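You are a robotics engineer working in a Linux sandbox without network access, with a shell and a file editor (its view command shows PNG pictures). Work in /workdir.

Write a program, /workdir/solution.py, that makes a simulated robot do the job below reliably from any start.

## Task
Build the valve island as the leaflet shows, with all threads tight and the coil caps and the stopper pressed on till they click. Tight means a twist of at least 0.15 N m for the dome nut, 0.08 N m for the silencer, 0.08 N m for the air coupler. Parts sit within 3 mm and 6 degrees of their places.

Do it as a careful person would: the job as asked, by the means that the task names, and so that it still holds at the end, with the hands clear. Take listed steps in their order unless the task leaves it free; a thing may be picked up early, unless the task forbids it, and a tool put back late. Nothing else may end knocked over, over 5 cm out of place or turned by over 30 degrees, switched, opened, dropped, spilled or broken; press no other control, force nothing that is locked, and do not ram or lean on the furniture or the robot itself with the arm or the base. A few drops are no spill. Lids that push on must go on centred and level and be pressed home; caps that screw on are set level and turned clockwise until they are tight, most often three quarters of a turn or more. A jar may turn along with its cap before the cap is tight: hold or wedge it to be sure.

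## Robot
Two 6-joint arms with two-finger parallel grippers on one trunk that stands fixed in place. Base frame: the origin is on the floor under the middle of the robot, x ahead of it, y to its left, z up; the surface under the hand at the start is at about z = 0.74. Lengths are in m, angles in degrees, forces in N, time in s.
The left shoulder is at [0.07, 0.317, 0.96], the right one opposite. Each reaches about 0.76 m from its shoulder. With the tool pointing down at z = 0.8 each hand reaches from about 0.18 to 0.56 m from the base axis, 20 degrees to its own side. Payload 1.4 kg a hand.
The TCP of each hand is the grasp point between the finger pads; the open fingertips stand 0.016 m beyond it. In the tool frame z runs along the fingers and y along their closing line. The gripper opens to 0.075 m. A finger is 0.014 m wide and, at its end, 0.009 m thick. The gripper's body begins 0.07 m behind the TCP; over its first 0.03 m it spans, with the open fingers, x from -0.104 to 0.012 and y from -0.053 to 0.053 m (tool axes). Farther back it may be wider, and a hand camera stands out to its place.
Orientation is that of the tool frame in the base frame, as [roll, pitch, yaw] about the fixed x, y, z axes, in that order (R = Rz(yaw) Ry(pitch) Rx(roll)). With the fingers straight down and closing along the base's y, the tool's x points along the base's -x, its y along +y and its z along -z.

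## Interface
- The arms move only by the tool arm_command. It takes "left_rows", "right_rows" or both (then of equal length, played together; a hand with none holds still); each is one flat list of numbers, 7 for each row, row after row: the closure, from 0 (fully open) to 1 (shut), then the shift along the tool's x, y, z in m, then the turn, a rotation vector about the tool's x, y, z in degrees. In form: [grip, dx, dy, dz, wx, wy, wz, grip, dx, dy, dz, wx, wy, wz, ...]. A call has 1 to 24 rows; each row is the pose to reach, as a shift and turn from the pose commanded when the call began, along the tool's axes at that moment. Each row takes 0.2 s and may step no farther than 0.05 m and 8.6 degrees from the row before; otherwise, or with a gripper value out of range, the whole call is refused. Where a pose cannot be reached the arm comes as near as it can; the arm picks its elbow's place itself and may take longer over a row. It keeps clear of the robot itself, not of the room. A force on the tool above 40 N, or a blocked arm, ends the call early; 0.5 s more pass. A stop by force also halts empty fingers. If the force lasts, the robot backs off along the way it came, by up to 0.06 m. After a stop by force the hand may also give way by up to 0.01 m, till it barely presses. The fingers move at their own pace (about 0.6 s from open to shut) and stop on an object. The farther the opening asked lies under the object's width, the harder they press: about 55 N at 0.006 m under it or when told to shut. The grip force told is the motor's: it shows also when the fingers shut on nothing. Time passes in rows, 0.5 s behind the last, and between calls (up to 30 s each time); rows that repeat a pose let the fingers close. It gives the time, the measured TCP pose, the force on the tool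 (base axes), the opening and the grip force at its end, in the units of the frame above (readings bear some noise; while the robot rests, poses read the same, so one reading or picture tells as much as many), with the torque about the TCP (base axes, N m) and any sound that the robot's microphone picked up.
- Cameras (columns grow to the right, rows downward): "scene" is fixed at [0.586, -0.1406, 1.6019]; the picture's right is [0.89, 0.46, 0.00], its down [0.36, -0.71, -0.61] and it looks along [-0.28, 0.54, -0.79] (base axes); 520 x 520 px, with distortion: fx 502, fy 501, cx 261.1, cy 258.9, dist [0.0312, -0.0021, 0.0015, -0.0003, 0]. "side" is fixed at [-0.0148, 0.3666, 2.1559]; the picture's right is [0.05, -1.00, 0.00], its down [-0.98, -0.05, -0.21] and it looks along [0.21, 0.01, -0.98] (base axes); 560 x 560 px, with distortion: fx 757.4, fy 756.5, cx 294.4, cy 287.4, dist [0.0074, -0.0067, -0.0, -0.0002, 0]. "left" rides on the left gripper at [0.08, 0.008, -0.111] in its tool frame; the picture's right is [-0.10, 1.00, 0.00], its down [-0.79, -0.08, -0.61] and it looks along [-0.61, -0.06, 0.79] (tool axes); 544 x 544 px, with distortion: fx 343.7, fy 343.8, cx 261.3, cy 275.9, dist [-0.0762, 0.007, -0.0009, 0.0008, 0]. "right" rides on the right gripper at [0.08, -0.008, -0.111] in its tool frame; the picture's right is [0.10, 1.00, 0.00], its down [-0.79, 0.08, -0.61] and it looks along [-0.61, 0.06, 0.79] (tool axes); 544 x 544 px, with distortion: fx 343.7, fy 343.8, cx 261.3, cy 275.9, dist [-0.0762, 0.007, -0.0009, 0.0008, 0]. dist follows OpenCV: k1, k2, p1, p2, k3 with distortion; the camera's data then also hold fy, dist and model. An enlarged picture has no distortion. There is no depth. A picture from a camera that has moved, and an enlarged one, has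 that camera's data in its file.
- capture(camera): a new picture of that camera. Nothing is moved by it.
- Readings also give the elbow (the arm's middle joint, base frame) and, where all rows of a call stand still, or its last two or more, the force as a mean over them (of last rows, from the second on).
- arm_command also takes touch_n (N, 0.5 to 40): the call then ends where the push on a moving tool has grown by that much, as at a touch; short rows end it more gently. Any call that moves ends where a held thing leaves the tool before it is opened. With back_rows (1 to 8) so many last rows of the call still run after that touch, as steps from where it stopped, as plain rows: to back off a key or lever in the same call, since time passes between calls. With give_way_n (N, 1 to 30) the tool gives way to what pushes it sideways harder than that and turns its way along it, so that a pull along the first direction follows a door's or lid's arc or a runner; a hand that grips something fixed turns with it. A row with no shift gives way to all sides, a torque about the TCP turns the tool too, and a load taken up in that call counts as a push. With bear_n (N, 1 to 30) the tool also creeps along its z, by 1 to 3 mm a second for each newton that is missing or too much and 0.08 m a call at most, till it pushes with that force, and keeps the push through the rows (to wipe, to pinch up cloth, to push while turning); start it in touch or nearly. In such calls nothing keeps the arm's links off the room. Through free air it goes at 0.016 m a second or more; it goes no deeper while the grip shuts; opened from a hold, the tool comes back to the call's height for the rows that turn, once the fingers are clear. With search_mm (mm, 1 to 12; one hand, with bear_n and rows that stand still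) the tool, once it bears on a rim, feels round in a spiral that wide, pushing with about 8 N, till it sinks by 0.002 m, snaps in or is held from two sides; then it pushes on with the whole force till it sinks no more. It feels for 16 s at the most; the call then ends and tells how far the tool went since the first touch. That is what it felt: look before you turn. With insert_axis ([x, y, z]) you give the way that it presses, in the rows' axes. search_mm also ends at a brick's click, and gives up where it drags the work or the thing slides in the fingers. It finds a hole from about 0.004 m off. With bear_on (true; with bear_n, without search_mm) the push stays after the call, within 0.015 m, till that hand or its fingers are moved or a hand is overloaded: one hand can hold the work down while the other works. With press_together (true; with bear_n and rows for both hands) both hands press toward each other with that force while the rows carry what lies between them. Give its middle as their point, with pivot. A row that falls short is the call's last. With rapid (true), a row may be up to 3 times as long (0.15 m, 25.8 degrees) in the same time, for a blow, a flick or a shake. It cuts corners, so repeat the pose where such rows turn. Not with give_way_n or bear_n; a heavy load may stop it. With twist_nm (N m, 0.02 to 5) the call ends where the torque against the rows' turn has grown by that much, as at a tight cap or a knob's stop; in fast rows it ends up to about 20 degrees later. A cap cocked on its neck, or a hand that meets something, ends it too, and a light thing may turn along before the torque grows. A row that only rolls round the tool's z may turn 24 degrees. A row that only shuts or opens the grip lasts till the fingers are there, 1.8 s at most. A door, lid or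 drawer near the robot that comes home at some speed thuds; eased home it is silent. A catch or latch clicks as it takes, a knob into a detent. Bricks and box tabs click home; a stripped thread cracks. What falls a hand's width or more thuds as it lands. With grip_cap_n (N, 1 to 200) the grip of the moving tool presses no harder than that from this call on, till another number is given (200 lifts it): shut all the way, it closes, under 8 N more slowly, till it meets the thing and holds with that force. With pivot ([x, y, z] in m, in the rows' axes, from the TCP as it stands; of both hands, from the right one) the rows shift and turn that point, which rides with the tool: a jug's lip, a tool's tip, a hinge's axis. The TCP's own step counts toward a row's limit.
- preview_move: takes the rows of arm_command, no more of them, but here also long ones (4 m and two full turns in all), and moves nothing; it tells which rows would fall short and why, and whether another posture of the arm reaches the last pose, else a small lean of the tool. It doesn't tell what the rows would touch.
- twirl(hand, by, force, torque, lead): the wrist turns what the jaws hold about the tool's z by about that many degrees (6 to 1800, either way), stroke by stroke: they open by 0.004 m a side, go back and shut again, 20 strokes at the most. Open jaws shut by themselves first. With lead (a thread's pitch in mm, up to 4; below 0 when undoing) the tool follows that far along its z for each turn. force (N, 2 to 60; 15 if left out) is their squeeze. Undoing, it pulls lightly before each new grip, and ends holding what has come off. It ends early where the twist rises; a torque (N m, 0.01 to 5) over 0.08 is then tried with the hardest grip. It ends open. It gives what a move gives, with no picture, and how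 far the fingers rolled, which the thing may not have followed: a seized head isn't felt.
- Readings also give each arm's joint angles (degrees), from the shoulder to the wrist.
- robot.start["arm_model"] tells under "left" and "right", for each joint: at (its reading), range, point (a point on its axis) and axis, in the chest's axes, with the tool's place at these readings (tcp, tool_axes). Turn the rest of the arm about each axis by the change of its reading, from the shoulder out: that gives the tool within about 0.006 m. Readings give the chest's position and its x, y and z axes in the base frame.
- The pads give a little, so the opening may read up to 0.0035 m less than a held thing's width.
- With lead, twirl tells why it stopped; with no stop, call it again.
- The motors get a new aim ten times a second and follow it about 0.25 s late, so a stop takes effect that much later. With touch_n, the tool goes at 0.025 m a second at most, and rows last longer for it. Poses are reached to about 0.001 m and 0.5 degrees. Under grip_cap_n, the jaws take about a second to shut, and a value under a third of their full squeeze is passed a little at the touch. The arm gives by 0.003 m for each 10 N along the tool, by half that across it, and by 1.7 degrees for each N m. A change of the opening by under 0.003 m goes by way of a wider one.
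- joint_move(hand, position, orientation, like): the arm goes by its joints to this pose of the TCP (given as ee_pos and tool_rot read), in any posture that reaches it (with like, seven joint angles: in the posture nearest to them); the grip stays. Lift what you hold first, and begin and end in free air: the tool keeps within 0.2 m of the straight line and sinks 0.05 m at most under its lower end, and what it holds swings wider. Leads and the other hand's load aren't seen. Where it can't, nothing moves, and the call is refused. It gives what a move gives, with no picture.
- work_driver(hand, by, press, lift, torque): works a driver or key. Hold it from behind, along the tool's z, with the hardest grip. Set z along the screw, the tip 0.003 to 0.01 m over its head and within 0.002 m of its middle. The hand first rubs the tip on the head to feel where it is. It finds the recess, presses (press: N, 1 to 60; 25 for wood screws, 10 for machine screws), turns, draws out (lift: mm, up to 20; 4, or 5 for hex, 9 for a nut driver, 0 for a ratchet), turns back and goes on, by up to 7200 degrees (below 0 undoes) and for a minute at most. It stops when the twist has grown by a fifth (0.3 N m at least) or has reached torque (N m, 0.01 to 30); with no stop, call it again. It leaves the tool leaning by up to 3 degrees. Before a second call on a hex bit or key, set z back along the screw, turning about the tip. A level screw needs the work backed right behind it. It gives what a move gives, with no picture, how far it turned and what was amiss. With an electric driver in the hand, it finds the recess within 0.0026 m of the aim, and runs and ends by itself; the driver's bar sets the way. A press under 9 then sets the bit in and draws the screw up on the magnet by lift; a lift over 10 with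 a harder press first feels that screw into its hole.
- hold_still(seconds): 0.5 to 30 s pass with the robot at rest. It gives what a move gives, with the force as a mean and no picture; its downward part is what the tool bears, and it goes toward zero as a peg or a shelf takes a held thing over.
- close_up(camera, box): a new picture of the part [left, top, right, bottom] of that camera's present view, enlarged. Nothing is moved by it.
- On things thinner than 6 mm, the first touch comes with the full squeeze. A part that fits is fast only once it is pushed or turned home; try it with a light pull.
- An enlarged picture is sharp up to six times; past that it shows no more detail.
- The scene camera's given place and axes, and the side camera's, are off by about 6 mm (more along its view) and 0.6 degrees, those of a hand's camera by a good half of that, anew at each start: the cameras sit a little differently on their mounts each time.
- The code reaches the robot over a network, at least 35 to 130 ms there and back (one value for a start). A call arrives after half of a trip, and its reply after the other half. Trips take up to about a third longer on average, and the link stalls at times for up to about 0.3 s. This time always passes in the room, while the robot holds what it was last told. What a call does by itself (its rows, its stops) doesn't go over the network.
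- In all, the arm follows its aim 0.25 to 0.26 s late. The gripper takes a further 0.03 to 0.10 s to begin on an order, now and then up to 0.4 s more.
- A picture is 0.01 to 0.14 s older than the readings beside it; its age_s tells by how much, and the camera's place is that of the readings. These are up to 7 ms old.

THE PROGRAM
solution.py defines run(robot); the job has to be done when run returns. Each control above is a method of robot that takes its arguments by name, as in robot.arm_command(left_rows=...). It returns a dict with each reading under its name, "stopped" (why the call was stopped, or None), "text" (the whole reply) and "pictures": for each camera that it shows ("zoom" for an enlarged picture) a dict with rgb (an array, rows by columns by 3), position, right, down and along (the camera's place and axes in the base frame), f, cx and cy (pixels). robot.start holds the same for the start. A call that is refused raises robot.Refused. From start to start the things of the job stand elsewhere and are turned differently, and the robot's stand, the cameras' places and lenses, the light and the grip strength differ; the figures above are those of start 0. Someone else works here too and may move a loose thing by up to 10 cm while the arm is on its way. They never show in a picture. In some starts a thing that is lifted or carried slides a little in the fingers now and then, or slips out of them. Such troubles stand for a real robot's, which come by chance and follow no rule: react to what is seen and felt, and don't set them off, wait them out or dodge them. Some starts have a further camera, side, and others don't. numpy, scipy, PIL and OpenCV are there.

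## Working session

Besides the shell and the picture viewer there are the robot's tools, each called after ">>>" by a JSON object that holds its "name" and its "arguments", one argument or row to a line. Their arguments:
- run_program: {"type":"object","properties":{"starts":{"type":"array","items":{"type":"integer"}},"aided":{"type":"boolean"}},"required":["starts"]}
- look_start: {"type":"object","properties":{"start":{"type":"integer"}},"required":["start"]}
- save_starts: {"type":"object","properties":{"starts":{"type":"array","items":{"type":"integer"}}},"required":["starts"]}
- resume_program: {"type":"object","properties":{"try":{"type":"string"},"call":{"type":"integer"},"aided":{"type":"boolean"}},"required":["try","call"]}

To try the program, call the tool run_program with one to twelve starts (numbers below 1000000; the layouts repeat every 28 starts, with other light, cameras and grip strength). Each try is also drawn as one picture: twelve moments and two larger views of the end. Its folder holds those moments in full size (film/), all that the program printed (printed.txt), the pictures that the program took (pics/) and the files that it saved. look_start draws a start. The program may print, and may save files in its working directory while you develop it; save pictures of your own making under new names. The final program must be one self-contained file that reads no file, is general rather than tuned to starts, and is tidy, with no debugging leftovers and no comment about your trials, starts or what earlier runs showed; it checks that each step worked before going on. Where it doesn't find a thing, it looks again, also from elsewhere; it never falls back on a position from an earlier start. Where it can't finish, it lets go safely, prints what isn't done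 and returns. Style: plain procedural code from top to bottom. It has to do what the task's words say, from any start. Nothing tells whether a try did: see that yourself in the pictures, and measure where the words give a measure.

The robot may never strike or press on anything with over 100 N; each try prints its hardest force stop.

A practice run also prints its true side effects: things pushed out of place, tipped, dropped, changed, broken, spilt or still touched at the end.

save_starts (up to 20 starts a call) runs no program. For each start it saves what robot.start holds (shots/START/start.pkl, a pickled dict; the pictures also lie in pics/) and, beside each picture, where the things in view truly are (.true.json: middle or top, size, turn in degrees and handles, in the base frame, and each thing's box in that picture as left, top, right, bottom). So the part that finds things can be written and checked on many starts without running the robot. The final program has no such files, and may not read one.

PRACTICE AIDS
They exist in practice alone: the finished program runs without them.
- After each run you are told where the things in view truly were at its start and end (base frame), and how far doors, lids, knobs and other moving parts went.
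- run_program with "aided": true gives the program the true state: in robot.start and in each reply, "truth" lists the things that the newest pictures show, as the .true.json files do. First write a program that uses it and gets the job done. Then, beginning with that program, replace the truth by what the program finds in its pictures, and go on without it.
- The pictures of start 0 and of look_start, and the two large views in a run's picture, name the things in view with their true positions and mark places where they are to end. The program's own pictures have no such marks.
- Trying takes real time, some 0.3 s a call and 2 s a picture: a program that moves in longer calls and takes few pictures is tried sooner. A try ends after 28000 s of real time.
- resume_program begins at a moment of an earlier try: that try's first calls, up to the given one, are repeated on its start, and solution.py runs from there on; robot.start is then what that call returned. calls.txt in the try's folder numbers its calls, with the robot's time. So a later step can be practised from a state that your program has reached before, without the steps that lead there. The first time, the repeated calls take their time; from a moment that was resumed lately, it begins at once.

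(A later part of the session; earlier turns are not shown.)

>>> {"name": "run_program", "arguments": {
  "starts": [56,58,66,68,70,73,74,76,77,79,81,82]
}}

```text
start 56: the program ran to its end; ended at 1312 s after 555 calls; force stops 0; side effects: none; picture: runs/032_start56/film.png
truly, at the start (base frame, m): valve manifold middle [0.27, 0.422, 0.776], turned -91.0 degrees; valve gasket middle [0.175, 0.49, 0.741], turned 51.0 degrees; air valve middle [0.455, 0.534, 0.764], turned 159.0 degrees; solenoid coil middle [0.199, 0.153, 0.753], turned 94.0 degrees; valve gasket middle [0.187, 0.718, 0.741], turned -87.0 degrees; air valve middle [0.412, 0.711, 0.764], turned -5.0 degrees; solenoid coil middle [0.229, -0.02, 0.753], turned 179.0 degrees; valve gasket middle [0.447, 0.442, 0.757], turned -69.0 degrees; air valve middle [0.168, 0.634, 0.764], turned -135.0 degrees; solenoid coil middle [0.314, 0.01, 0.753], turned -123.0 degrees; clamp bar middle [0.373, 0.415, 0.758], turned -91.0 degrees; coil cap middle [0.435, 0.236, 0.747], turned -56.0 degrees; coil cap middle [0.305, 0.073, 0.747], turned 100.0 degrees; coil cap middle [0.335, 0.122, 0.747], turned -54.0 degrees; dome nut middle [0.387, 0.211, 0.746], turned 150.0 degrees; silencer middle [0.496, 0.613, 0.759], turned 55.0 degrees
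truly, at the end (base frame, m): valve manifold middle [0.27, 0.423, 0.776], turned -91.0 degrees; valve gasket middle [0.258, 0.422, 0.765], turned -91.0 degrees; air valve middle [0.27, 0.376, 0.791], turned -91.0 degrees; solenoid coil middle [0.199, 0.153, 0.753], turned 94.0 degrees; valve gasket middle [0.258, 0.469, 0.765], turned -91.0 degrees; air valve middle [0.271, 0.468, 0.791], turned -91.0 degrees; solenoid coil middle [0.229, -0.02, 0.753], turned 179.0 degrees; valve gasket middle [0.257, 0.377, 0.765], turned -91.0 degrees; air valve middle [0.271, 0.423, 0.791], turned -91.0 degrees; solenoid coil middle [0.314, 0.01, 0.753], turned -123.0 degrees; clamp bar middle [0.257, 0.423, 0.802], turned -91.0 degrees; coil cap middle [0.435, 0.236, 0.747], turned -56.0 degrees; coil cap middle [0.305, 0.073, 0.747], turned 100.0 degrees; coil cap middle [0.335, 0.122, 0.747], turned -54.0 degrees; dome nut middle [0.259, 0.503, 0.811], turned 76.0 degrees; dome nut middle [0.165, 0.326, 0.746], turned -38.0 degrees
gasket: the fingers missed the gasket
nut: no grasp is open on a nut
nut: no grasp is open on a nut
nut: no grasp is open on a nut
nut: no grasp is open on a nut
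nut: no grasp is open on a nut
nut: no grasp is open on a nut
nut: no grasp is open on a nut
nut: no grasp is open on a nut
nut: no grasp is open on a nut
nut: no grasp is open on a nut
nut: no grasp is open on a nut
nut: no grasp is open on a nut
nut: no grasp is open on a nut
Giving up: the nut could not be fitted
Not done: nut, coil, coil, coil, cap, cap, cap, silencer, silencer, coupler, stopper

start 58: the program ran to its end; ended at 3719 s after 1505 calls; force stops 0; side effects: none; picture: runs/032_start58/film.png
truly, at the start (base frame, m): valve manifold middle [0.249, 0.293, 0.776], turned -92.0 degrees; valve gasket middle [0.267, 0.54, 0.747], turned -85.0 degrees; air valve middle [0.301, 0.686, 0.764], turned -64.0 degrees; solenoid coil middle [0.242, 0.089, 0.753], turned 2.0 degrees; valve gasket middle [0.504, 0.646, 0.741], turned 41.0 degrees; air valve middle [0.483, 0.429, 0.764], turned 120.0 degrees; solenoid coil middle [0.234, 0.01, 0.753], turned 82.0 degrees; air valve middle [0.36, 0.44, 0.764], turned 115.0 degrees; solenoid coil middle [0.178, 0.085, 0.753], turned -35.0 degrees; clamp bar middle [0.389, 0.15, 0.744], turned 104.0 degrees; coil cap middle [0.268, -0.067, 0.747], turned 4.0 degrees; coil cap middle [0.387, 0.087, 0.747], turned -32.0 degrees; coil cap middle [0.213, -0.068, 0.747], turned 132.0 degrees; dome nut middle [0.444, 0.151, 0.746], turned 160.0 degrees; dome nut middle [0.52, 0.264, 0.746], turned 19.0 degrees; silencer middle [0.31, -0.114, 0.759], turned -164.0 degrees
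truly, at the end (base frame, m): valve manifold middle [0.249, 0.293, 0.776], turned -92.0 degrees; valve gasket middle [0.239, 0.339, 0.765], turned -92.0 degrees; air valve middle [0.252, 0.339, 0.791], turned -92.0 degrees; solenoid coil middle [0.28, 0.292, 0.792], turned -91.0 degrees; valve gasket middle [0.237, 0.293, 0.765], turned -92.0 degrees; air valve middle [0.249, 0.247, 0.791], turned -93.0 degrees; solenoid coil middle [0.282, 0.337, 0.792], turned -93.0 degrees; air valve middle [0.25, 0.293, 0.791], turned -92.0 degrees; solenoid coil middle [0.279, 0.245, 0.792], turned -91.0 degrees; clamp bar middle [0.237, 0.294, 0.801], turned 88.0 degrees; coil cap middle [0.274, 0.292, 0.812], turned 100.0 degrees; coil cap middle [0.276, 0.338, 0.812], turned 12.0 degrees; coil cap middle [0.273, 0.246, 0.812], turned 64.0 degrees; dome nut middle [0.24, 0.374, 0.811], turned 174.0 degrees; dome nut middle [0.235, 0.214, 0.812], turned 136.0 degrees; silencer middle [0.224, 0.176, 0.777], turned 150.0 degrees
nut: the fingers missed the nut
coil: the coil is not in the fingers as it was
coil: the coil is not in the fingers as it was
coil: the fingers are held up on their way down
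silencer: the manifold is not where it was
silencer: the fingers are held up on their way down
The valve island is built.

start 66: the program ran to its end; ended at 2327 s after 725 calls; force stops 0; side effects: none; picture: runs/032_start66/film.png
truly, at the start (base frame, m): valve manifold middle [0.4, -0.066, 0.776], turned -47.0 degrees; valve gasket middle [0.173, 0.045, 0.741], turned 177.0 degrees; air valve middle [0.524, 0.251, 0.764], turned -88.0 degrees; solenoid coil middle [0.524, -0.216, 0.753], turned 70.0 degrees; valve gasket middle [0.435, 0.281, 0.741], turned -26.0 degrees; air valve middle [0.345, 0.293, 0.764], turned -57.0 degrees; solenoid coil middle [0.608, -0.361, 0.753], turned -174.0 degrees; valve gasket middle [0.212, 0.048, 0.741], turned 131.0 degrees; air valve middle [0.359, 0.155, 0.764], turned 81.0 degrees; solenoid coil middle [0.407, -0.191, 0.753], turned 56.0 degrees; clamp bar middle [0.668, -0.133, 0.744], turned -56.0 degrees; coil cap middle [0.658, -0.232, 0.747], turned -45.0 degrees; coil cap middle [0.691, -0.136, 0.749], turned -51.0 degrees; coil cap middle [0.481, -0.253, 0.747], turned -53.0 degrees; dome nut middle [0.332, -0.107, 0.746], turned -50.0 degrees; dome nut middle [0.523, 0.17, 0.746], turned 142.0 degrees
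truly, at the end (base frame, m): valve manifold middle [0.4, -0.066, 0.776], turned -47.0 degrees; valve gasket middle [0.193, 0.069, 0.741], turned 138.0 degrees; air valve middle [0.524, 0.251, 0.764], turned -88.0 degrees; solenoid coil middle [0.524, -0.216, 0.753], turned 70.0 degrees; valve gasket middle [0.359, -0.04, 0.765], turned -47.0 degrees; air valve middle [0.345, 0.293, 0.764], turned -57.0 degrees; solenoid coil middle [0.608, -0.361, 0.753], turned -174.0 degrees; valve gasket middle [0.391, -0.074, 0.765], turned -47.0 degrees; air valve middle [0.359, 0.155, 0.764], turned 81.0 degrees; solenoid coil middle [0.407, -0.191, 0.753], turned 56.0 degrees; clamp bar middle [0.337, 0.215, 0.744], turned 30.0 degrees; coil cap middle [0.658, -0.232, 0.747], turned -45.0 degrees; coil cap middle [0.709, -0.128, 0.749], turned -40.0 degrees; coil cap middle [0.481, -0.253, 0.747], turned -53.0 degrees; dome nut middle [0.332, -0.107, 0.746], turned -50.0 degrees; dome nut middle [0.523, 0.17, 0.746], turned 142.0 degrees
gasket: stopped in row 13 (left hand): the held thing left the tool; the commanded pose is now the measured one
gasket: the gasket is not in the fingers as it was
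gasket: the gasket has slid too far in the fingers
gasket: stopped in row 7 (right hand): the held thing left the tool; the commanded pose is now the measured one
gasket: the gasket is not in the fingers as it was
gasket: stopped in row 7 (left hand): the held thing left the tool; the commanded pose is now the measured one
gasket: a pose was out of reach
Giving up: the gasket could not be fitted
Not done: gasket, valve, valve, valve, bar, nut, nut, coil, coil, coil, cap, cap, cap, silencer, silencer, coupler, stopper

start 68: the program ran to its end; ended at 3001 s after 1217 calls; force stops 1, the hardest at 41 N; side effects: none; picture: runs/032_start68/film.png
truly, at the start (base frame, m): valve manifold middle [0.305, -0.2, 0.776], turned -90.0 degrees; valve gasket middle [0.429, 0.119, 0.741], turned -148.0 degrees; air valve middle [0.374, 0.235, 0.764], turned -156.0 degrees; solenoid coil middle [0.266, -0.398, 0.753], turned -94.0 degrees; valve gasket middle [0.589, -0.117, 0.741], turned 73.0 degrees; air valve middle [0.272, 0.181, 0.764], turned 8.0 degrees; solenoid coil middle [0.6, -0.415, 0.753], turned -96.0 degrees; valve gasket middle [0.206, -0.198, 0.741], turned 102.0 degrees; air valve middle [0.504, -0.026, 0.764], turned 101.0 degrees; solenoid coil middle [0.219, -0.27, 0.753], turned 58.0 degrees; clamp bar middle [0.429, -0.158, 0.757], turned 82.0 degrees; coil cap middle [0.384, -0.103, 0.747], turned 173.0 degrees; coil cap middle [0.508, -0.345, 0.747], turned -6.0 degrees; coil cap middle [0.228, -0.485, 0.747], turned -17.0 degrees; dome nut middle [0.292, -0.476, 0.746], turned 2.0 degrees; dome nut middle [0.471, -0.347, 0.746], turned 166.0 degrees
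truly, at the end (base frame, m): valve manifold middle [0.304, -0.2, 0.776], turned -90.0 degrees; valve gasket middle [0.292, -0.154, 0.765], turned 90.0 degrees; air valve middle [0.305, -0.245, 0.791], turned -90.0 degrees; solenoid coil middle [0.335, -0.154, 0.792], turned -89.0 degrees; valve gasket middle [0.292, -0.2, 0.765], turned 90.0 degrees; air valve middle [0.305, -0.154, 0.791], turned -90.0 degrees; solenoid coil middle [0.335, -0.2, 0.792], turned -90.0 degrees; valve gasket middle [0.292, -0.246, 0.765], turned -90.0 degrees; air valve middle [0.305, -0.2, 0.791], turned -90.0 degrees; solenoid coil middle [0.335, -0.245, 0.792], turned -89.0 degrees; clamp bar middle [0.291, -0.2, 0.801], turned 90.0 degrees; coil cap middle [0.329, -0.154, 0.812], turned 179.0 degrees; coil cap middle [0.329, -0.245, 0.812], turned 91.0 degrees; coil cap middle [0.329, -0.2, 0.812], turned 87.0 degrees; dome nut middle [0.291, -0.12, 0.811], turned -43.0 degrees; dome nut middle [0.292, -0.28, 0.811], turned -136.0 degrees
bar: stopped in row 4 (right hand): the held thing left the tool; the commanded pose is now the measured one
coil: stopped in row 7 (right hand): the force on the tool passed its limit at 41 N (the readings are from after the stop); the commanded pose is now the measured one
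silencer: the fingers are held up on their way down
coupler: stopped in row 4 (right hand): the held thing left the tool; the commanded pose is now the measured one
The valve island is built.

start 70: the program ran to its end; ended at 1590 s after 725 calls; force stops 0; side effects: none; picture: runs/032_start70/film.png
truly, at the start (base frame, m): valve manifold middle [0.465, -0.046, 0.776], turned -97.0 degrees; valve gasket middle [0.363, -0.044, 0.741], turned -66.0 degrees; air valve middle [0.606, 0.336, 0.764], turned -87.0 degrees; solenoid coil middle [0.37, -0.308, 0.753], turned -101.0 degrees; valve gasket middle [0.395, 0.215, 0.741], turned 169.0 degrees; air valve middle [0.662, 0.272, 0.764], turned -37.0 degrees; solenoid coil middle [0.508, -0.42, 0.753], turned 3.0 degrees; valve gasket middle [0.373, 0.11, 0.741], turned 0.0 degrees; air valve middle [0.505, 0.355, 0.764], turned 173.0 degrees; solenoid coil middle [0.561, -0.256, 0.753], turned 98.0 degrees; clamp bar middle [0.647, 0.131, 0.744], turned 147.0 degrees; coil cap middle [0.423, -0.281, 0.747], turned 58.0 degrees; coil cap middle [0.391, -0.463, 0.747], turned 17.0 degrees; coil cap middle [0.364, -0.214, 0.747], turned 43.0 degrees; dome nut middle [0.727, -0.002, 0.746], turned -66.0 degrees; dome nut middle [0.568, -0.184, 0.746], turned -105.0 degrees
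truly, at the end (base frame, m): valve manifold middle [0.465, -0.046, 0.776], turned -97.0 degrees; valve gasket middle [0.452, -0.044, 0.765], turned -97.0 degrees; air valve middle [0.471, 0.0, 0.791], turned -97.0 degrees; solenoid coil middle [0.37, -0.308, 0.753], turned -101.0 degrees; valve gasket middle [0.458, 0.001, 0.765], turned 83.0 degrees; air valve middle [0.46, -0.091, 0.791], turned -97.0 degrees; solenoid coil middle [0.508, -0.42, 0.753], turned 3.0 degrees; valve gasket middle [0.447, -0.09, 0.765], turned 83.0 degrees; air valve middle [0.466, -0.046, 0.791], turned -97.0 degrees; solenoid coil middle [0.561, -0.256, 0.753], turned 98.0 degrees; clamp bar middle [0.452, -0.044, 0.801], turned -97.0 degrees; coil cap middle [0.423, -0.281, 0.747], turned 58.0 degrees; coil cap middle [0.391, -0.463, 0.747], turned 17.0 degrees; coil cap middle [0.364, -0.214, 0.747], turned 43.0 degrees; dome nut middle [0.748, -0.015, 0.746], turned -82.0 degrees; dome nut middle [0.463, 0.035, 0.811], turned 178.0 degrees
valve: stopped in row 8 (left hand): the held thing left the tool; the commanded pose is now the measured one
nut: no grasp is open on a nut
nut: no grasp is open on a nut
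nut: no grasp is open on a nut
nut: no grasp is open on a nut
nut: no grasp is open on a nut
nut: no grasp is open on a nut
nut: no grasp is open on a nut
nut: no grasp is open on a nut
nut: no grasp is open on a nut
nut: no grasp is open on a nut
nut: no grasp is open on a nut
nut: no grasp is open on a nut
nut: no grasp is open on a nut
Giving up: the nut could not be fitted
Not done: nut, coil, coil, coil, cap, cap, cap, silencer, silencer, coupler, stopper

start 73: the program ran to its end; ended at 5472 s after 2478 calls; force stops 0; side effects: none; picture: runs/032_start73/film.png
truly, at the start (base frame, m): valve manifold middle [0.428, 0.074, 0.776], turned -45.0 degrees; valve gasket middle [0.247, 0.206, 0.75], turned 147.0 degrees; air valve middle [0.307, 0.34, 0.764], turned -122.0 degrees; solenoid coil middle [0.405, -0.014, 0.753], turned -165.0 degrees; valve gasket middle [0.301, 0.08, 0.75], turned 58.0 degrees; air valve middle [0.415, 0.45, 0.764], turned -8.0 degrees; solenoid coil middle [0.563, -0.114, 0.753], turned -126.0 degrees; valve gasket middle [0.478, 0.384, 0.741], turned -68.0 degrees; air valve middle [0.545, 0.338, 0.764], turned -139.0 degrees; solenoid coil middle [0.583, 0.067, 0.753], turned 90.0 degrees; clamp bar middle [0.464, 0.26, 0.754], turned 99.0 degrees; coil cap middle [0.316, 0.068, 0.747], turned 149.0 degrees; coil cap middle [0.728, 0.189, 0.747], turned -101.0 degrees; coil cap middle [0.623, -0.035, 0.747], turned 93.0 degrees; dome nut middle [0.652, -0.196, 0.746], turned 36.0 degrees; dome nut middle [0.336, 0.224, 0.746], turned 108.0 degrees
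truly, at the end (base frame, m): valve manifold middle [0.431, 0.077, 0.776], turned -47.0 degrees; valve gasket middle [0.422, 0.068, 0.765], turned -47.0 degrees; air valve middle [0.463, 0.044, 0.791], turned -47.0 degrees; solenoid coil middle [0.421, 0.131, 0.792], turned -47.0 degrees; valve gasket middle [0.453, 0.035, 0.765], turned 133.0 degrees; air valve middle [0.432, 0.077, 0.791], turned -47.0 degrees; solenoid coil middle [0.453, 0.098, 0.792], turned -46.0 degrees; valve gasket middle [0.391, 0.102, 0.765], turned 133.0 degrees; air valve middle [0.4, 0.111, 0.791], turned -47.0 degrees; solenoid coil middle [0.485, 0.065, 0.792], turned -46.0 degrees; clamp bar middle [0.421, 0.068, 0.801], turned -47.0 degrees; coil cap middle [0.449, 0.094, 0.812], turned -24.0 degrees; coil cap middle [0.417, 0.127, 0.812], turned -148.0 degrees; coil cap middle [0.481, 0.061, 0.812], turned 102.0 degrees; dome nut middle [0.367, 0.127, 0.811], turned -36.0 degrees; dome nut middle [0.477, 0.01, 0.811], turned 119.0 degrees
gasket: the gasket has slid too far in the fingers
gasket: the manifold is not where it was
bar: the bar does not sit right
bar: the bar does not go onto its seat
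silencer: the silencer does not come tight
coupler: the coupler does not come tight
coupler: the coupler does not come tight
Giving up: the coupler could not be fitted
Not done: coupler, stopper

start 74: the program ran to its end; ended at 2437 s after 1088 calls; force stops 0; side effects: none; picture: runs/032_start74/film.png
truly, at the start (base frame, m): valve manifold middle [0.322, 0.408, 0.776], turned -90.0 degrees; valve gasket middle [0.238, 0.728, 0.741], turned 150.0 degrees; air valve middle [0.226, 0.507, 0.764], turned 174.0 degrees; solenoid coil middle [0.237, 0.013, 0.753], turned -4.0 degrees; valve gasket middle [0.639, 0.59, 0.741], turned 158.0 degrees; air valve middle [0.4, 0.704, 0.764], turned -118.0 degrees; solenoid coil middle [0.505, 0.143, 0.753], turned -53.0 degrees; valve gasket middle [0.229, 0.615, 0.741], turned -71.0 degrees; air valve middle [0.506, 0.582, 0.764], turned 116.0 degrees; solenoid coil middle [0.32, 0.032, 0.753], turned 169.0 degrees; clamp bar middle [0.435, 0.39, 0.755], turned -104.0 degrees; coil cap middle [0.205, 0.181, 0.747], turned -4.0 degrees; coil cap middle [0.427, 0.143, 0.747], turned -51.0 degrees; coil cap middle [0.322, 0.217, 0.747], turned 177.0 degrees; dome nut middle [0.477, 0.518, 0.746], turned -20.0 degrees; dome nut middle [0.247, 0.243, 0.746], turned 37.0 degrees
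truly, at the end (base frame, m): valve manifold middle [0.32, 0.409, 0.776], turned -89.0 degrees; valve gasket middle [0.308, 0.408, 0.765], turned 91.0 degrees; air valve middle [0.322, 0.409, 0.791], turned -89.0 degrees; solenoid coil middle [0.351, 0.364, 0.792], turned -89.0 degrees; valve gasket middle [0.309, 0.363, 0.765], turned 91.0 degrees; air valve middle [0.322, 0.363, 0.791], turned -89.0 degrees; solenoid coil middle [0.351, 0.409, 0.792], turned -88.0 degrees; valve gasket middle [0.308, 0.454, 0.765], turned -89.0 degrees; air valve middle [0.321, 0.455, 0.791], turned -89.0 degrees; solenoid coil middle [0.35, 0.455, 0.792], turned -88.0 degrees; clamp bar middle [0.308, 0.409, 0.801], turned -89.0 degrees; coil cap middle [0.346, 0.363, 0.812], turned 97.0 degrees; coil cap middle [0.345, 0.455, 0.812], turned 13.0 degrees; coil cap middle [0.346, 0.409, 0.812], turned -94.0 degrees; dome nut middle [0.309, 0.329, 0.811], turned -77.0 degrees; dome nut middle [0.308, 0.489, 0.811], turned 18.0 degrees
The valve island is built.

start 76: the program ran to its end; ended at 103 s after 40 calls; force stops 0; side effects: none; picture: runs/032_start76/film.png
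truly, at the start (base frame, m): valve manifold middle [0.305, 0.35, 0.776], turned -90.0 degrees; valve gasket middle [0.489, 0.586, 0.741], turned 155.0 degrees; air valve middle [0.5, 0.498, 0.764], turned 49.0 degrees; solenoid coil middle [0.223, 0.107, 0.753], turned 30.0 degrees; valve gasket middle [0.218, 0.37, 0.741], turned 141.0 degrees; air valve middle [0.409, 0.526, 0.764], turned -117.0 degrees; solenoid coil middle [0.423, 0.09, 0.753], turned -41.0 degrees; valve gasket middle [0.212, 0.466, 0.741], turned 12.0 degrees; air valve middle [0.436, 0.717, 0.764], turned -156.0 degrees; solenoid coil middle [0.271, -0.044, 0.753], turned 142.0 degrees; clamp bar middle [0.46, 0.224, 0.744], turned 87.0 degrees; coil cap middle [0.221, 0.235, 0.747], turned -104.0 degrees; coil cap middle [0.34, -0.069, 0.747], turned -170.0 degrees; coil cap middle [0.298, 0.079, 0.747], turned -172.0 degrees; dome nut middle [0.357, 0.079, 0.746], turned 135.0 degrees; dome nut middle [0.383, 0.187, 0.746], turned 143.0 degrees
truly, at the end (base frame, m): valve manifold middle [0.305, 0.35, 0.776], turned -90.0 degrees; valve gasket middle [0.489, 0.586, 0.741], turned 155.0 degrees; air valve middle [0.5, 0.498, 0.764], turned 49.0 degrees; solenoid coil middle [0.223, 0.107, 0.753], turned 30.0 degrees; valve gasket middle [0.218, 0.37, 0.741], turned 141.0 degrees; air valve middle [0.409, 0.526, 0.764], turned -117.0 degrees; solenoid coil middle [0.423, 0.09, 0.753], turned -41.0 degrees; valve gasket middle [0.212, 0.466, 0.741], turned 12.0 degrees; air valve middle [0.436, 0.717, 0.764], turned -156.0 degrees; solenoid coil middle [0.271, -0.044, 0.753], turned 142.0 degrees; clamp bar middle [0.46, 0.224, 0.744], turned 87.0 degrees; coil cap middle [0.221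, 0.235, 0.747], turned -104.0 degrees; coil cap middle [0.34, -0.069, 0.747], turned -170.0 degrees; coil cap middle [0.298, 0.079, 0.747], turned -172.0 degrees; dome nut middle [0.357, 0.079, 0.746], turned 135.0 degrees; dome nut middle [0.383, 0.187, 0.746], turned 143.0 degrees
Giving up: neither hand's camera finds the manifold
Not done: gasket, gasket, gasket, valve, valve, valve, bar, nut, nut, coil, coil, coil, cap, cap, cap, silencer, silencer, coupler, stopper

start 77: the program ran to its end; ended at 2801 s after 1351 calls; force stops 0; side effects: none; picture: runs/032_start77/film.png
truly, at the start (base frame, m): valve manifold middle [0.407, -0.182, 0.776], turned -88.0 degrees; valve gasket middle [0.619, -0.018, 0.741], turned 170.0 degrees; air valve middle [0.325, -0.124, 0.764], turned -169.0 degrees; solenoid coil middle [0.42, -0.408, 0.753], turned -53.0 degrees; valve gasket middle [0.31, 0.063, 0.741], turned 163.0 degrees; air valve middle [0.708, -0.124, 0.764], turned 167.0 degrees; solenoid coil middle [0.588, -0.548, 0.753], turned -178.0 degrees; valve gasket middle [0.642, -0.226, 0.741], turned 52.0 degrees; air valve middle [0.565, 0.198, 0.764], turned 102.0 degrees; solenoid coil middle [0.537, -0.53, 0.753], turned -85.0 degrees; clamp bar middle [0.468, -0.157, 0.748], turned -89.0 degrees; coil cap middle [0.341, -0.613, 0.747], turned 18.0 degrees; coil cap middle [0.499, -0.358, 0.747], turned -175.0 degrees; coil cap middle [0.597, -0.439, 0.747], turned -116.0 degrees; dome nut middle [0.68, -0.315, 0.746], turned 88.0 degrees; dome nut middle [0.482, -0.274, 0.746], turned -13.0 degrees
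truly, at the end (base frame, m): valve manifold middle [0.405, -0.182, 0.776], turned -90.0 degrees; valve gasket middle [0.393, -0.228, 0.765], turned -89.0 degrees; air valve middle [0.406, -0.136, 0.791], turned -90.0 degrees; solenoid coil middle [0.435, -0.136, 0.792], turned -91.0 degrees; valve gasket middle [0.393, -0.136, 0.765], turned -90.0 degrees; air valve middle [0.406, -0.228, 0.791], turned -89.0 degrees; solenoid coil middle [0.436, -0.227, 0.792], turned -89.0 degrees; valve gasket middle [0.393, -0.182, 0.765], turned -90.0 degrees; air valve middle [0.406, -0.182, 0.791], turned -90.0 degrees; solenoid coil middle [0.436, -0.182, 0.792], turned -90.0 degrees; clamp bar middle [0.392, -0.181, 0.801], turned 90.0 degrees; coil cap middle [0.43, -0.182, 0.812], turned 70.0 degrees; coil cap middle [0.43, -0.136, 0.812], turned -89.0 degrees; coil cap middle [0.43, -0.227, 0.812], turned -82.0 degrees; dome nut middle [0.393, -0.262, 0.811], turned 177.0 degrees; dome nut middle [0.393, -0.102, 0.811], turned -119.0 degrees
bar: the fingers missed the bar
bar: the fingers missed the bar
bar: the fingers missed the bar
bar: the fingers missed the bar
bar: the fingers missed the bar
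stopper: the stopper does not go onto its seat
The valve island is built.

start 79: the program ran to its end; ended at 2457 s after 1158 calls; force stops 0; side effects: none; picture: runs/032_start79/film.png
truly, at the start (base frame, m): valve manifold middle [0.413, -0.053, 0.776], turned -47.0 degrees; valve gasket middle [0.259, 0.243, 0.741], turned -41.0 degrees; air valve middle [0.397, 0.353, 0.764], turned -120.0 degrees; solenoid coil middle [0.613, -0.308, 0.753], turned -57.0 degrees; valve gasket middle [0.295, 0.17, 0.741], turned -132.0 degrees; air valve middle [0.377, 0.182, 0.764], turned -75.0 degrees; solenoid coil middle [0.6, -0.22, 0.753], turned 19.0 degrees; valve gasket middle [0.577, -0.102, 0.741], turned 23.0 degrees; air valve middle [0.509, 0.216, 0.764], turned 48.0 degrees; solenoid coil middle [0.662, -0.181, 0.753], turned 9.0 degrees; clamp bar middle [0.168, 0.077, 0.744], turned 144.0 degrees; coil cap middle [0.536, -0.269, 0.747], turned 28.0 degrees; coil cap middle [0.605, -0.031, 0.747], turned -89.0 degrees; coil cap middle [0.536, -0.322, 0.747], turned 65.0 degrees; dome nut middle [0.336, -0.095, 0.746], turned 99.0 degrees; dome nut middle [0.449, 0.111, 0.746], turned -9.0 degrees
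truly, at the end (base frame, m): valve manifold middle [0.412, -0.054, 0.776], turned -46.0 degrees; valve gasket middle [0.403, -0.062, 0.765], turned 134.0 degrees; air valve middle [0.381, -0.02, 0.791], turned -46.0 degrees; solenoid coil middle [0.403, 0.001, 0.792], turned -46.0 degrees; valve gasket middle [0.372, -0.029, 0.765], turned -46.0 degrees; air valve middle [0.413, -0.053, 0.791], turned -46.0 degrees; solenoid coil middle [0.434, -0.032, 0.792], turned -46.0 degrees; valve gasket middle [0.435, -0.095, 0.765], turned -46.0 degrees; air valve middle [0.445, -0.087, 0.791], turned -46.0 degrees; solenoid coil middle [0.466, -0.065, 0.792], turned -46.0 degrees; clamp bar middle [0.403, -0.062, 0.801], turned 134.0 degrees; coil cap middle [0.398, -0.004, 0.812], turned 63.0 degrees; coil cap middle [0.462, -0.07, 0.812], turned -93.0 degrees; coil cap middle [0.43, -0.037, 0.812], turned 112.0 degrees; dome nut middle [0.348, -0.004, 0.811], turned 133.0 degrees; dome nut middle [0.459, -0.12, 0.811], turned 46.0 degrees
The valve island is built.

start 81: the program ran to its end; ended at 2511 s after 1214 calls; force stops 0; side effects: none; picture: runs/032_start81/film.png
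truly, at the start (base frame, m): valve manifold middle [0.48, 0.059, 0.776], turned -84.0 degrees; valve gasket middle [0.381, 0.244, 0.741], turned -35.0 degrees; air valve middle [0.659, 0.343, 0.764], turned 88.0 degrees; solenoid coil middle [0.458, -0.159, 0.753], turned -3.0 degrees; valve gasket middle [0.381, -0.064, 0.741], turned -45.0 degrees; air valve middle [0.589, 0.212, 0.764], turned -133.0 degrees; solenoid coil middle [0.523, -0.262, 0.753], turned -71.0 degrees; valve gasket middle [0.589, 0.119, 0.747], turned -52.0 degrees; air valve middle [0.393, 0.336, 0.764], turned 2.0 degrees; solenoid coil middle [0.523, -0.168, 0.753], turned 133.0 degrees; clamp bar middle [0.67, 0.176, 0.744], turned 110.0 degrees; coil cap middle [0.391, -0.22, 0.747], turned -98.0 degrees; coil cap middle [0.373, -0.337, 0.747], turned 102.0 degrees; coil cap middle [0.46, -0.256, 0.747], turned 110.0 degrees; dome nut middle [0.593, -0.052, 0.746], turned -136.0 degrees; dome nut middle [0.395, -0.146, 0.746], turned -152.0 degrees
truly, at the end (base frame, m): valve manifold middle [0.479, 0.058, 0.776], turned -85.0 degrees; valve gasket middle [0.468, 0.057, 0.765], turned -85.0 degrees; air valve middle [0.485, 0.012, 0.791], turned -85.0 degrees; solenoid coil middle [0.515, 0.015, 0.792], turned -86.0 degrees; valve gasket middle [0.464, 0.103, 0.765], turned -86.0 degrees; air valve middle [0.477, 0.104, 0.791], turned -85.0 degrees; solenoid coil middle [0.511, 0.061, 0.792], turned -85.0 degrees; valve gasket middle [0.472, 0.011, 0.765], turned -84.0 degrees; air valve middle [0.481, 0.059, 0.791], turned -85.0 degrees; solenoid coil middle [0.506, 0.107, 0.792], turned -84.0 degrees; clamp bar middle [0.467, 0.058, 0.801], turned 95.0 degrees; coil cap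 middle [0.505, 0.061, 0.812], turned -107.0 degrees; coil cap middle [0.509, 0.015, 0.812], turned 151.0 degrees; coil cap middle [0.501, 0.106, 0.812], turned -170.0 degrees; dome nut middle [0.475, -0.022, 0.811], turned -29.0 degrees; dome nut middle [0.461, 0.137, 0.811], turned 118.0 degrees
silencer: the fingers are held up on their way down
silencer: the fingers are held up on their way down
silencer: the fingers are held up on their way down
silencer: the fingers are held up on their way down
silencer: the fingers are held up on their way down
silencer: the fingers are held up on their way down
silencer: the fingers are held up on their way down
silencer: the fingers are held up on their way down
silencer: the fingers are held up on their way down
silencer: the fingers are held up on their way down
silencer: the fingers are held up on their way down
silencer: the fingers are held up on their way down
silencer: the fingers are held up on their way down
Giving up: the silencer could not be fitted
Not done: silencer, silencer, coupler, stopper

start 82: the program ran to its end; ended at 1761 s after 577 calls; force stops 0; side effects: none; picture: runs/032_start82/film.png
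truly, at the start (base frame, m): valve manifold middle [0.463, 0.103, 0.776], turned -135.0 degrees; valve gasket middle [0.696, 0.237, 0.741], turned 112.0 degrees; air valve middle [0.733, 0.14, 0.764], turned 116.0 degrees; solenoid coil middle [0.269, 0.026, 0.753], turned -107.0 degrees; valve gasket middle [0.648, 0.18, 0.741], turned 125.0 degrees; air valve middle [0.795, 0.331, 0.764], turned -121.0 degrees; solenoid coil middle [0.394, 0.161, 0.753], turned -5.0 degrees; valve gasket middle [0.714, 0.382, 0.741], turned -40.0 degrees; air valve middle [0.556, 0.096, 0.764], turned -46.0 degrees; solenoid coil middle [0.232, -0.046, 0.753], turned -95.0 degrees; clamp bar middle [0.376, -0.1, 0.744], turned -17.0 degrees; coil cap middle [0.242, -0.171, 0.747], turned 119.0 degrees; coil cap middle [0.207, -0.103, 0.747], turned -24.0 degrees; coil cap middle [0.545, -0.167, 0.747], turned -20.0 degrees; dome nut middle [0.405, -0.176, 0.746], turned -53.0 degrees; dome nut middle [0.332, -0.243, 0.746], turned -50.0 degrees
truly, at the end (base frame, m): valve manifold middle [0.463, 0.103, 0.776], turned -135.0 degrees; valve gasket middle [0.454, 0.111, 0.765], turned -134.0 degrees; air valve middle [0.238, -0.097, 0.751], turned -55.0 degrees; solenoid coil middle [0.266, 0.022, 0.753], turned -119.0 degrees; valve gasket middle [0.487, 0.144, 0.765], turned -135.0 degrees; air valve middle [0.464, 0.102, 0.791], turned -135.0 degrees; solenoid coil middle [0.394, 0.161, 0.753], turned -5.0 degrees; valve gasket middle [0.422, 0.079, 0.765], turned 45.0 degrees; air valve middle [0.497, 0.134, 0.791], turned -135.0 degrees; solenoid coil middle [0.232, -0.046, 0.753], turned -95.0 degrees; clamp bar middle [0.376, -0.1, 0.744], turned -17.0 degrees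; coil cap middle [0.247, -0.178, 0.746], turned 116.0 degrees; coil cap middle [0.193, -0.101, 0.747], turned -29.0 degrees; coil cap middle [0.545, -0.167, 0.747], turned -20.0 degrees; dome nut middle [0.405, -0.176, 0.746], turned -53.0 degrees; dome nut middle [0.332, -0.243, 0.746], turned -50.0 degrees
gasket: the fingers missed the gasket
valve: the valve is not in the fingers as it was
Giving up: the valve could not be fitted
Not done: valve, bar, nut, nut, coil, coil, coil, cap, cap, cap, silencer, silencer, coupler, stopper
```

```bash
cd /workdir; cat dev/sm.py; cat dev/cl.py; cat runs/032_start76/log.txt | cut -c1-200
```

```text
# sm.py RUN [-v] : one compact account per start
import sys,glob,re
for d in sorted(glob.glob('/workdir/runs/%s*'%sys.argv[1])):
    try:L=open(d+'/log.txt').read().split('\n')
    except Exception:continue
    s='';seat='';ev=[];t0=0;t=0;strokes=0
    for l in L:
        m=re.match(r'\[(\d+) (\d+)/(\d+)/(\d+)\] (.*)',l)
        if not m:
            if l.strip():ev.append(l.strip()[:100])
            continue
        c,t,x=int(m[1]),int(m[2]),m[5].strip();last=m
        if x.startswith('WORK'):seat=x.split()[1]
        elif x.startswith('plan') and 'relay' in x:ev.append('r%.0f'%float(x.split()[4]))
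        elif x.startswith('no plan'):pass
        elif x.startswith('MISHAP'):ev.append('!%d %s<%s>'%(c,re.sub(r'.*Error\(.|.\) in.*','',x)[:46],','.join(re.findall(r"'(\w+)'",x.split(' in [')[-1])[-3:-1])))
        elif x.startswith('HEARD') and 'snap' not in x:ev.append('%d%s'%(c,x[5:]))
        elif x.startswith('ENTERED') and int(x.split()[3])>1:ev.append('e'+x.split()[3])
        elif x.startswith('STOCK') and seat:ev.append('s')
        elif x.startswith('turned'):strokes+=1;tot=x.split()[3]
        elif x.startswith('DONE') or x.startswith('OPENED'):
            if strokes:ev.append('%dx%s'%(strokes,tot))
            s+=' %s%s'%(seat[:3] or 'open%d'%t,'(%s)'%re.sub(r'( s){3,}',' s..',' '.join(ev)) if ev else '');ev=[];t0=t;strokes=0
    print(d.split('/')[-1],'t=%s/%s/%s'%(last[2],last[3],last[4]),s,('| '+seat+' '+re.sub(r'( s){3,}',' s..',' '.join(ev)))[:700] if ev else '')
# cl.py RUN FROM TO [exclude regex]: log lines between two calls
import sys,re,glob
d=glob.glob('/workdir/runs/%s'%sys.argv[1].replace('_','_start'))[0];a,b=int(sys.argv[2]),int(sys.argv[3]);ex=sys.argv[4] if len(sys.argv)>4 else 'zzzz'
for l in open(d+'/log.txt'):
    m=re.match(r'\[(\d+) [^\]]*\] (.*)',l)
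    if m and a<=int(m[1])<=b and not re.search(ex,m[2]):
        x=re.sub(r'(\.\d)\d(?=[ \]])',r'\1',m[2]);print(m[1],re.sub(r'\s+',' ',x).replace('[ ','[').replace(' ]',']').replace("{'free': False}",'').strip()[:150])
[1 4/2/3]   drive left 13  err [-0.92 -0.35  8.3 ] dq [ 0.4 -0.  -1.9  1.7 -0.3 -0.1] F [ 0.  -1.1 -1.3] Mz 0.03 w 74.6 z 276.2 
[2 10/4/3]   drive right 22  err [-2.62  0.69 -0.02] dq [-0.  -0.1  0.1  0.  -1.  -0.3] F [ 0.1 -0.8  1. ] Mz -0.02 w 74.9 z 268.3 
[12 23/36/7]   drive right 37  err [-0.44  0.36  1.3 ] dq [ 0.13 -0.11 -0.1   0.04 -0.16  0.38] F [-2.1 -3.6 -0.6] Mz 0.00 w 60.1 z 199.0 
[13 23/43/8]   measure 1 fingers OK q 0.42 sup 68 strain 3.5 moved [2.43 2.04 3.59] [0.07 0.25 0.01]
[14 23/59/11]   measure 2 work OK q 0.68 sup 466 strain 2.4 moved [-9.62  5.19 15.71] [-1.68  2.62  0.32]
[15 31/68/13]   drive right 5  err [-1.57 -1.82 -5.69] dq [ 0.13  0.21  0.59 -0.01 -0.2   0.19] F [2.4 2.3 0.1] Mz -0.02 w 75.0 z 158.8 
[16 31/71/13]   measure 3 work OK q 0.71 sup 503 strain 0.8 moved [-1.11 -0.45  1.24] [-0.13  0.16 -0.04]
[18 40/78/14]   drive right 35  err [2.11 0.02 0.78] dq [ 0.1 -0.3  0.1 -0.1  0.6  0.1] F [ 0.5 -2.2  1. ] Mz -0.04 w 75.0 z 264.5 
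[19 44/80/14]   drive left 15  err [ 1.06  0.79 -0.81] dq [ 0.23  0.57 -0.34  0.1  -0.16 -0.24] F [-0.8  1.2  0.4] Mz -0.01 w 60.3 z 211.5 
[20 44/86/15]   measure 4 fingers FAIL q 0.23 sup 36 strain -1.0 moved [0. 0. 0.] [0. 0. 0.]
[21 44/96/17]   measure 5 work FAIL q 0.33 sup 163 strain -1.0 moved [0. 0. 0.] [0. 0. 0.]
[22 50/99/18]   drive left 5  err [ 1.14 -0.31 -0.89] dq [-0.2   0.43 -0.2  -0.04  0.16  0.02] F [-1.9  1.1 -1.1] Mz 0.01 w 75.2 z 213.8 
[23 50/106/19]   measure 6 fingers FAIL q 0.24 sup 27 strain -1.0 moved [0. 0. 0.] [0. 0. 0.]
[24 50/116/21]   measure 7 work FAIL q 0.27 sup 117 strain -1.0 moved [0. 0. 0.] [0. 0. 0.]
[25 57/120/22]   drive left 6  err [ 1.31 -0.96 -0.24] dq [-0.45  0.15 -0.14 -0.06  0.1  -0.11] F [-1.1 -1.8 -0.2] Mz 0.05 w 59.9 z 203.7 
[26 57/127/23]   measure 8 fingers FAIL q 0.19 sup 32 strain -1.0 moved [0. 0. 0.] [0. 0. 0.]
[27 57/143/26]   measure 9 work FAIL q 0.18 sup 65 strain -1.0 moved [0. 0. 0.] [0. 0. 0.]
[28 64/148/27]   drive left 9  err [-0.98  0.69 -1.04] dq [ 0.2   0.24  0.12  0.07 -0.14 -0.32] F [ 2.   0.7 -0.2] Mz 0.03 w 75.0 z 199.3 
[29 64/163/29]   measure 10 work FAIL q 0.24 sup 96 strain -1.0 moved [0. 0. 0.] [0. 0. 0.]
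[30 71/168/30]   drive left 10  err [-0.56 -0.61 -4.67] dq [-0.07  0.42  0.75 -0.79  0.03  0.34] F [ 1.3 -0.3 -0.1] Mz -0.02 w 59.9 z 189.8 T
[31 71/181/32]   measure 11 work FAIL q 0.19 sup 88 strain -1.0 moved [0. 0. 0.] [0. 0. 0.]
[32 78/186/33]   drive left 7  err [ 0.77 -0.11  1.68] dq [-0.04 -0.16 -0.31  0.15 -0.    0.02] F [-0.3  0.5 -1.2] Mz 0.02 w 74.9 z 230.8 T
[33 78/200/35]   measure 12 work FAIL q 0.18 sup 76 strain -1.0 moved [0. 0. 0.] [0. 0. 0.]
[34 84/204/36]   drive left 6  err [-2.64  0.44 -7.96] dq [ 0.18 -0.19  2.02 -1.92  0.16 -0.43] F [ 0.  -1.3  0.4] Mz 0.05 w 60.0 z 189.2 T
[35 84/216/38]   measure 13 work FAIL q 0.08 sup 26 strain -1.0 moved [0. 0. 0.] [0. 0. 0.]
[36 90/220/39]   drive left 5  err [ 3.43 -0.38  9.  ] dq [-0.21  0.62 -2.64  2.22  0.05  0.34] F [ 0.6  0.6 -0.7] Mz -0.04 w 75.1 z 214.7 T
[37 90/231/41]   measure 14 work FAIL q 0.19 sup 99 strain -1.0 moved [0. 0. 0.] [0. 0. 0.]
[38 96/235/42]   drive left 5  err [-4.17  3.53 -8.21] dq [ 0.91 -0.28  2.21 -2.    0.13 -1.01] F [ 0.6 -0.3  0.9] Mz 0.01 w 60.0 z 186.2 T
[39 96/245/44]   measure 15 work FAIL q 0.08 sup 39 strain -1.0 moved [0. 0. 0.] [0. 0. 0.]
[40 103/248/44]   drive left 14  err [ 4.67 -2.26  6.97] dq [-0.8  0.  -1.6  2.   0.   1.3] F [-0.2 -0.2 -0.5] Mz -0.02 w 60.0 z 274.8 T
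[40 103/248/44] end rss 449
```

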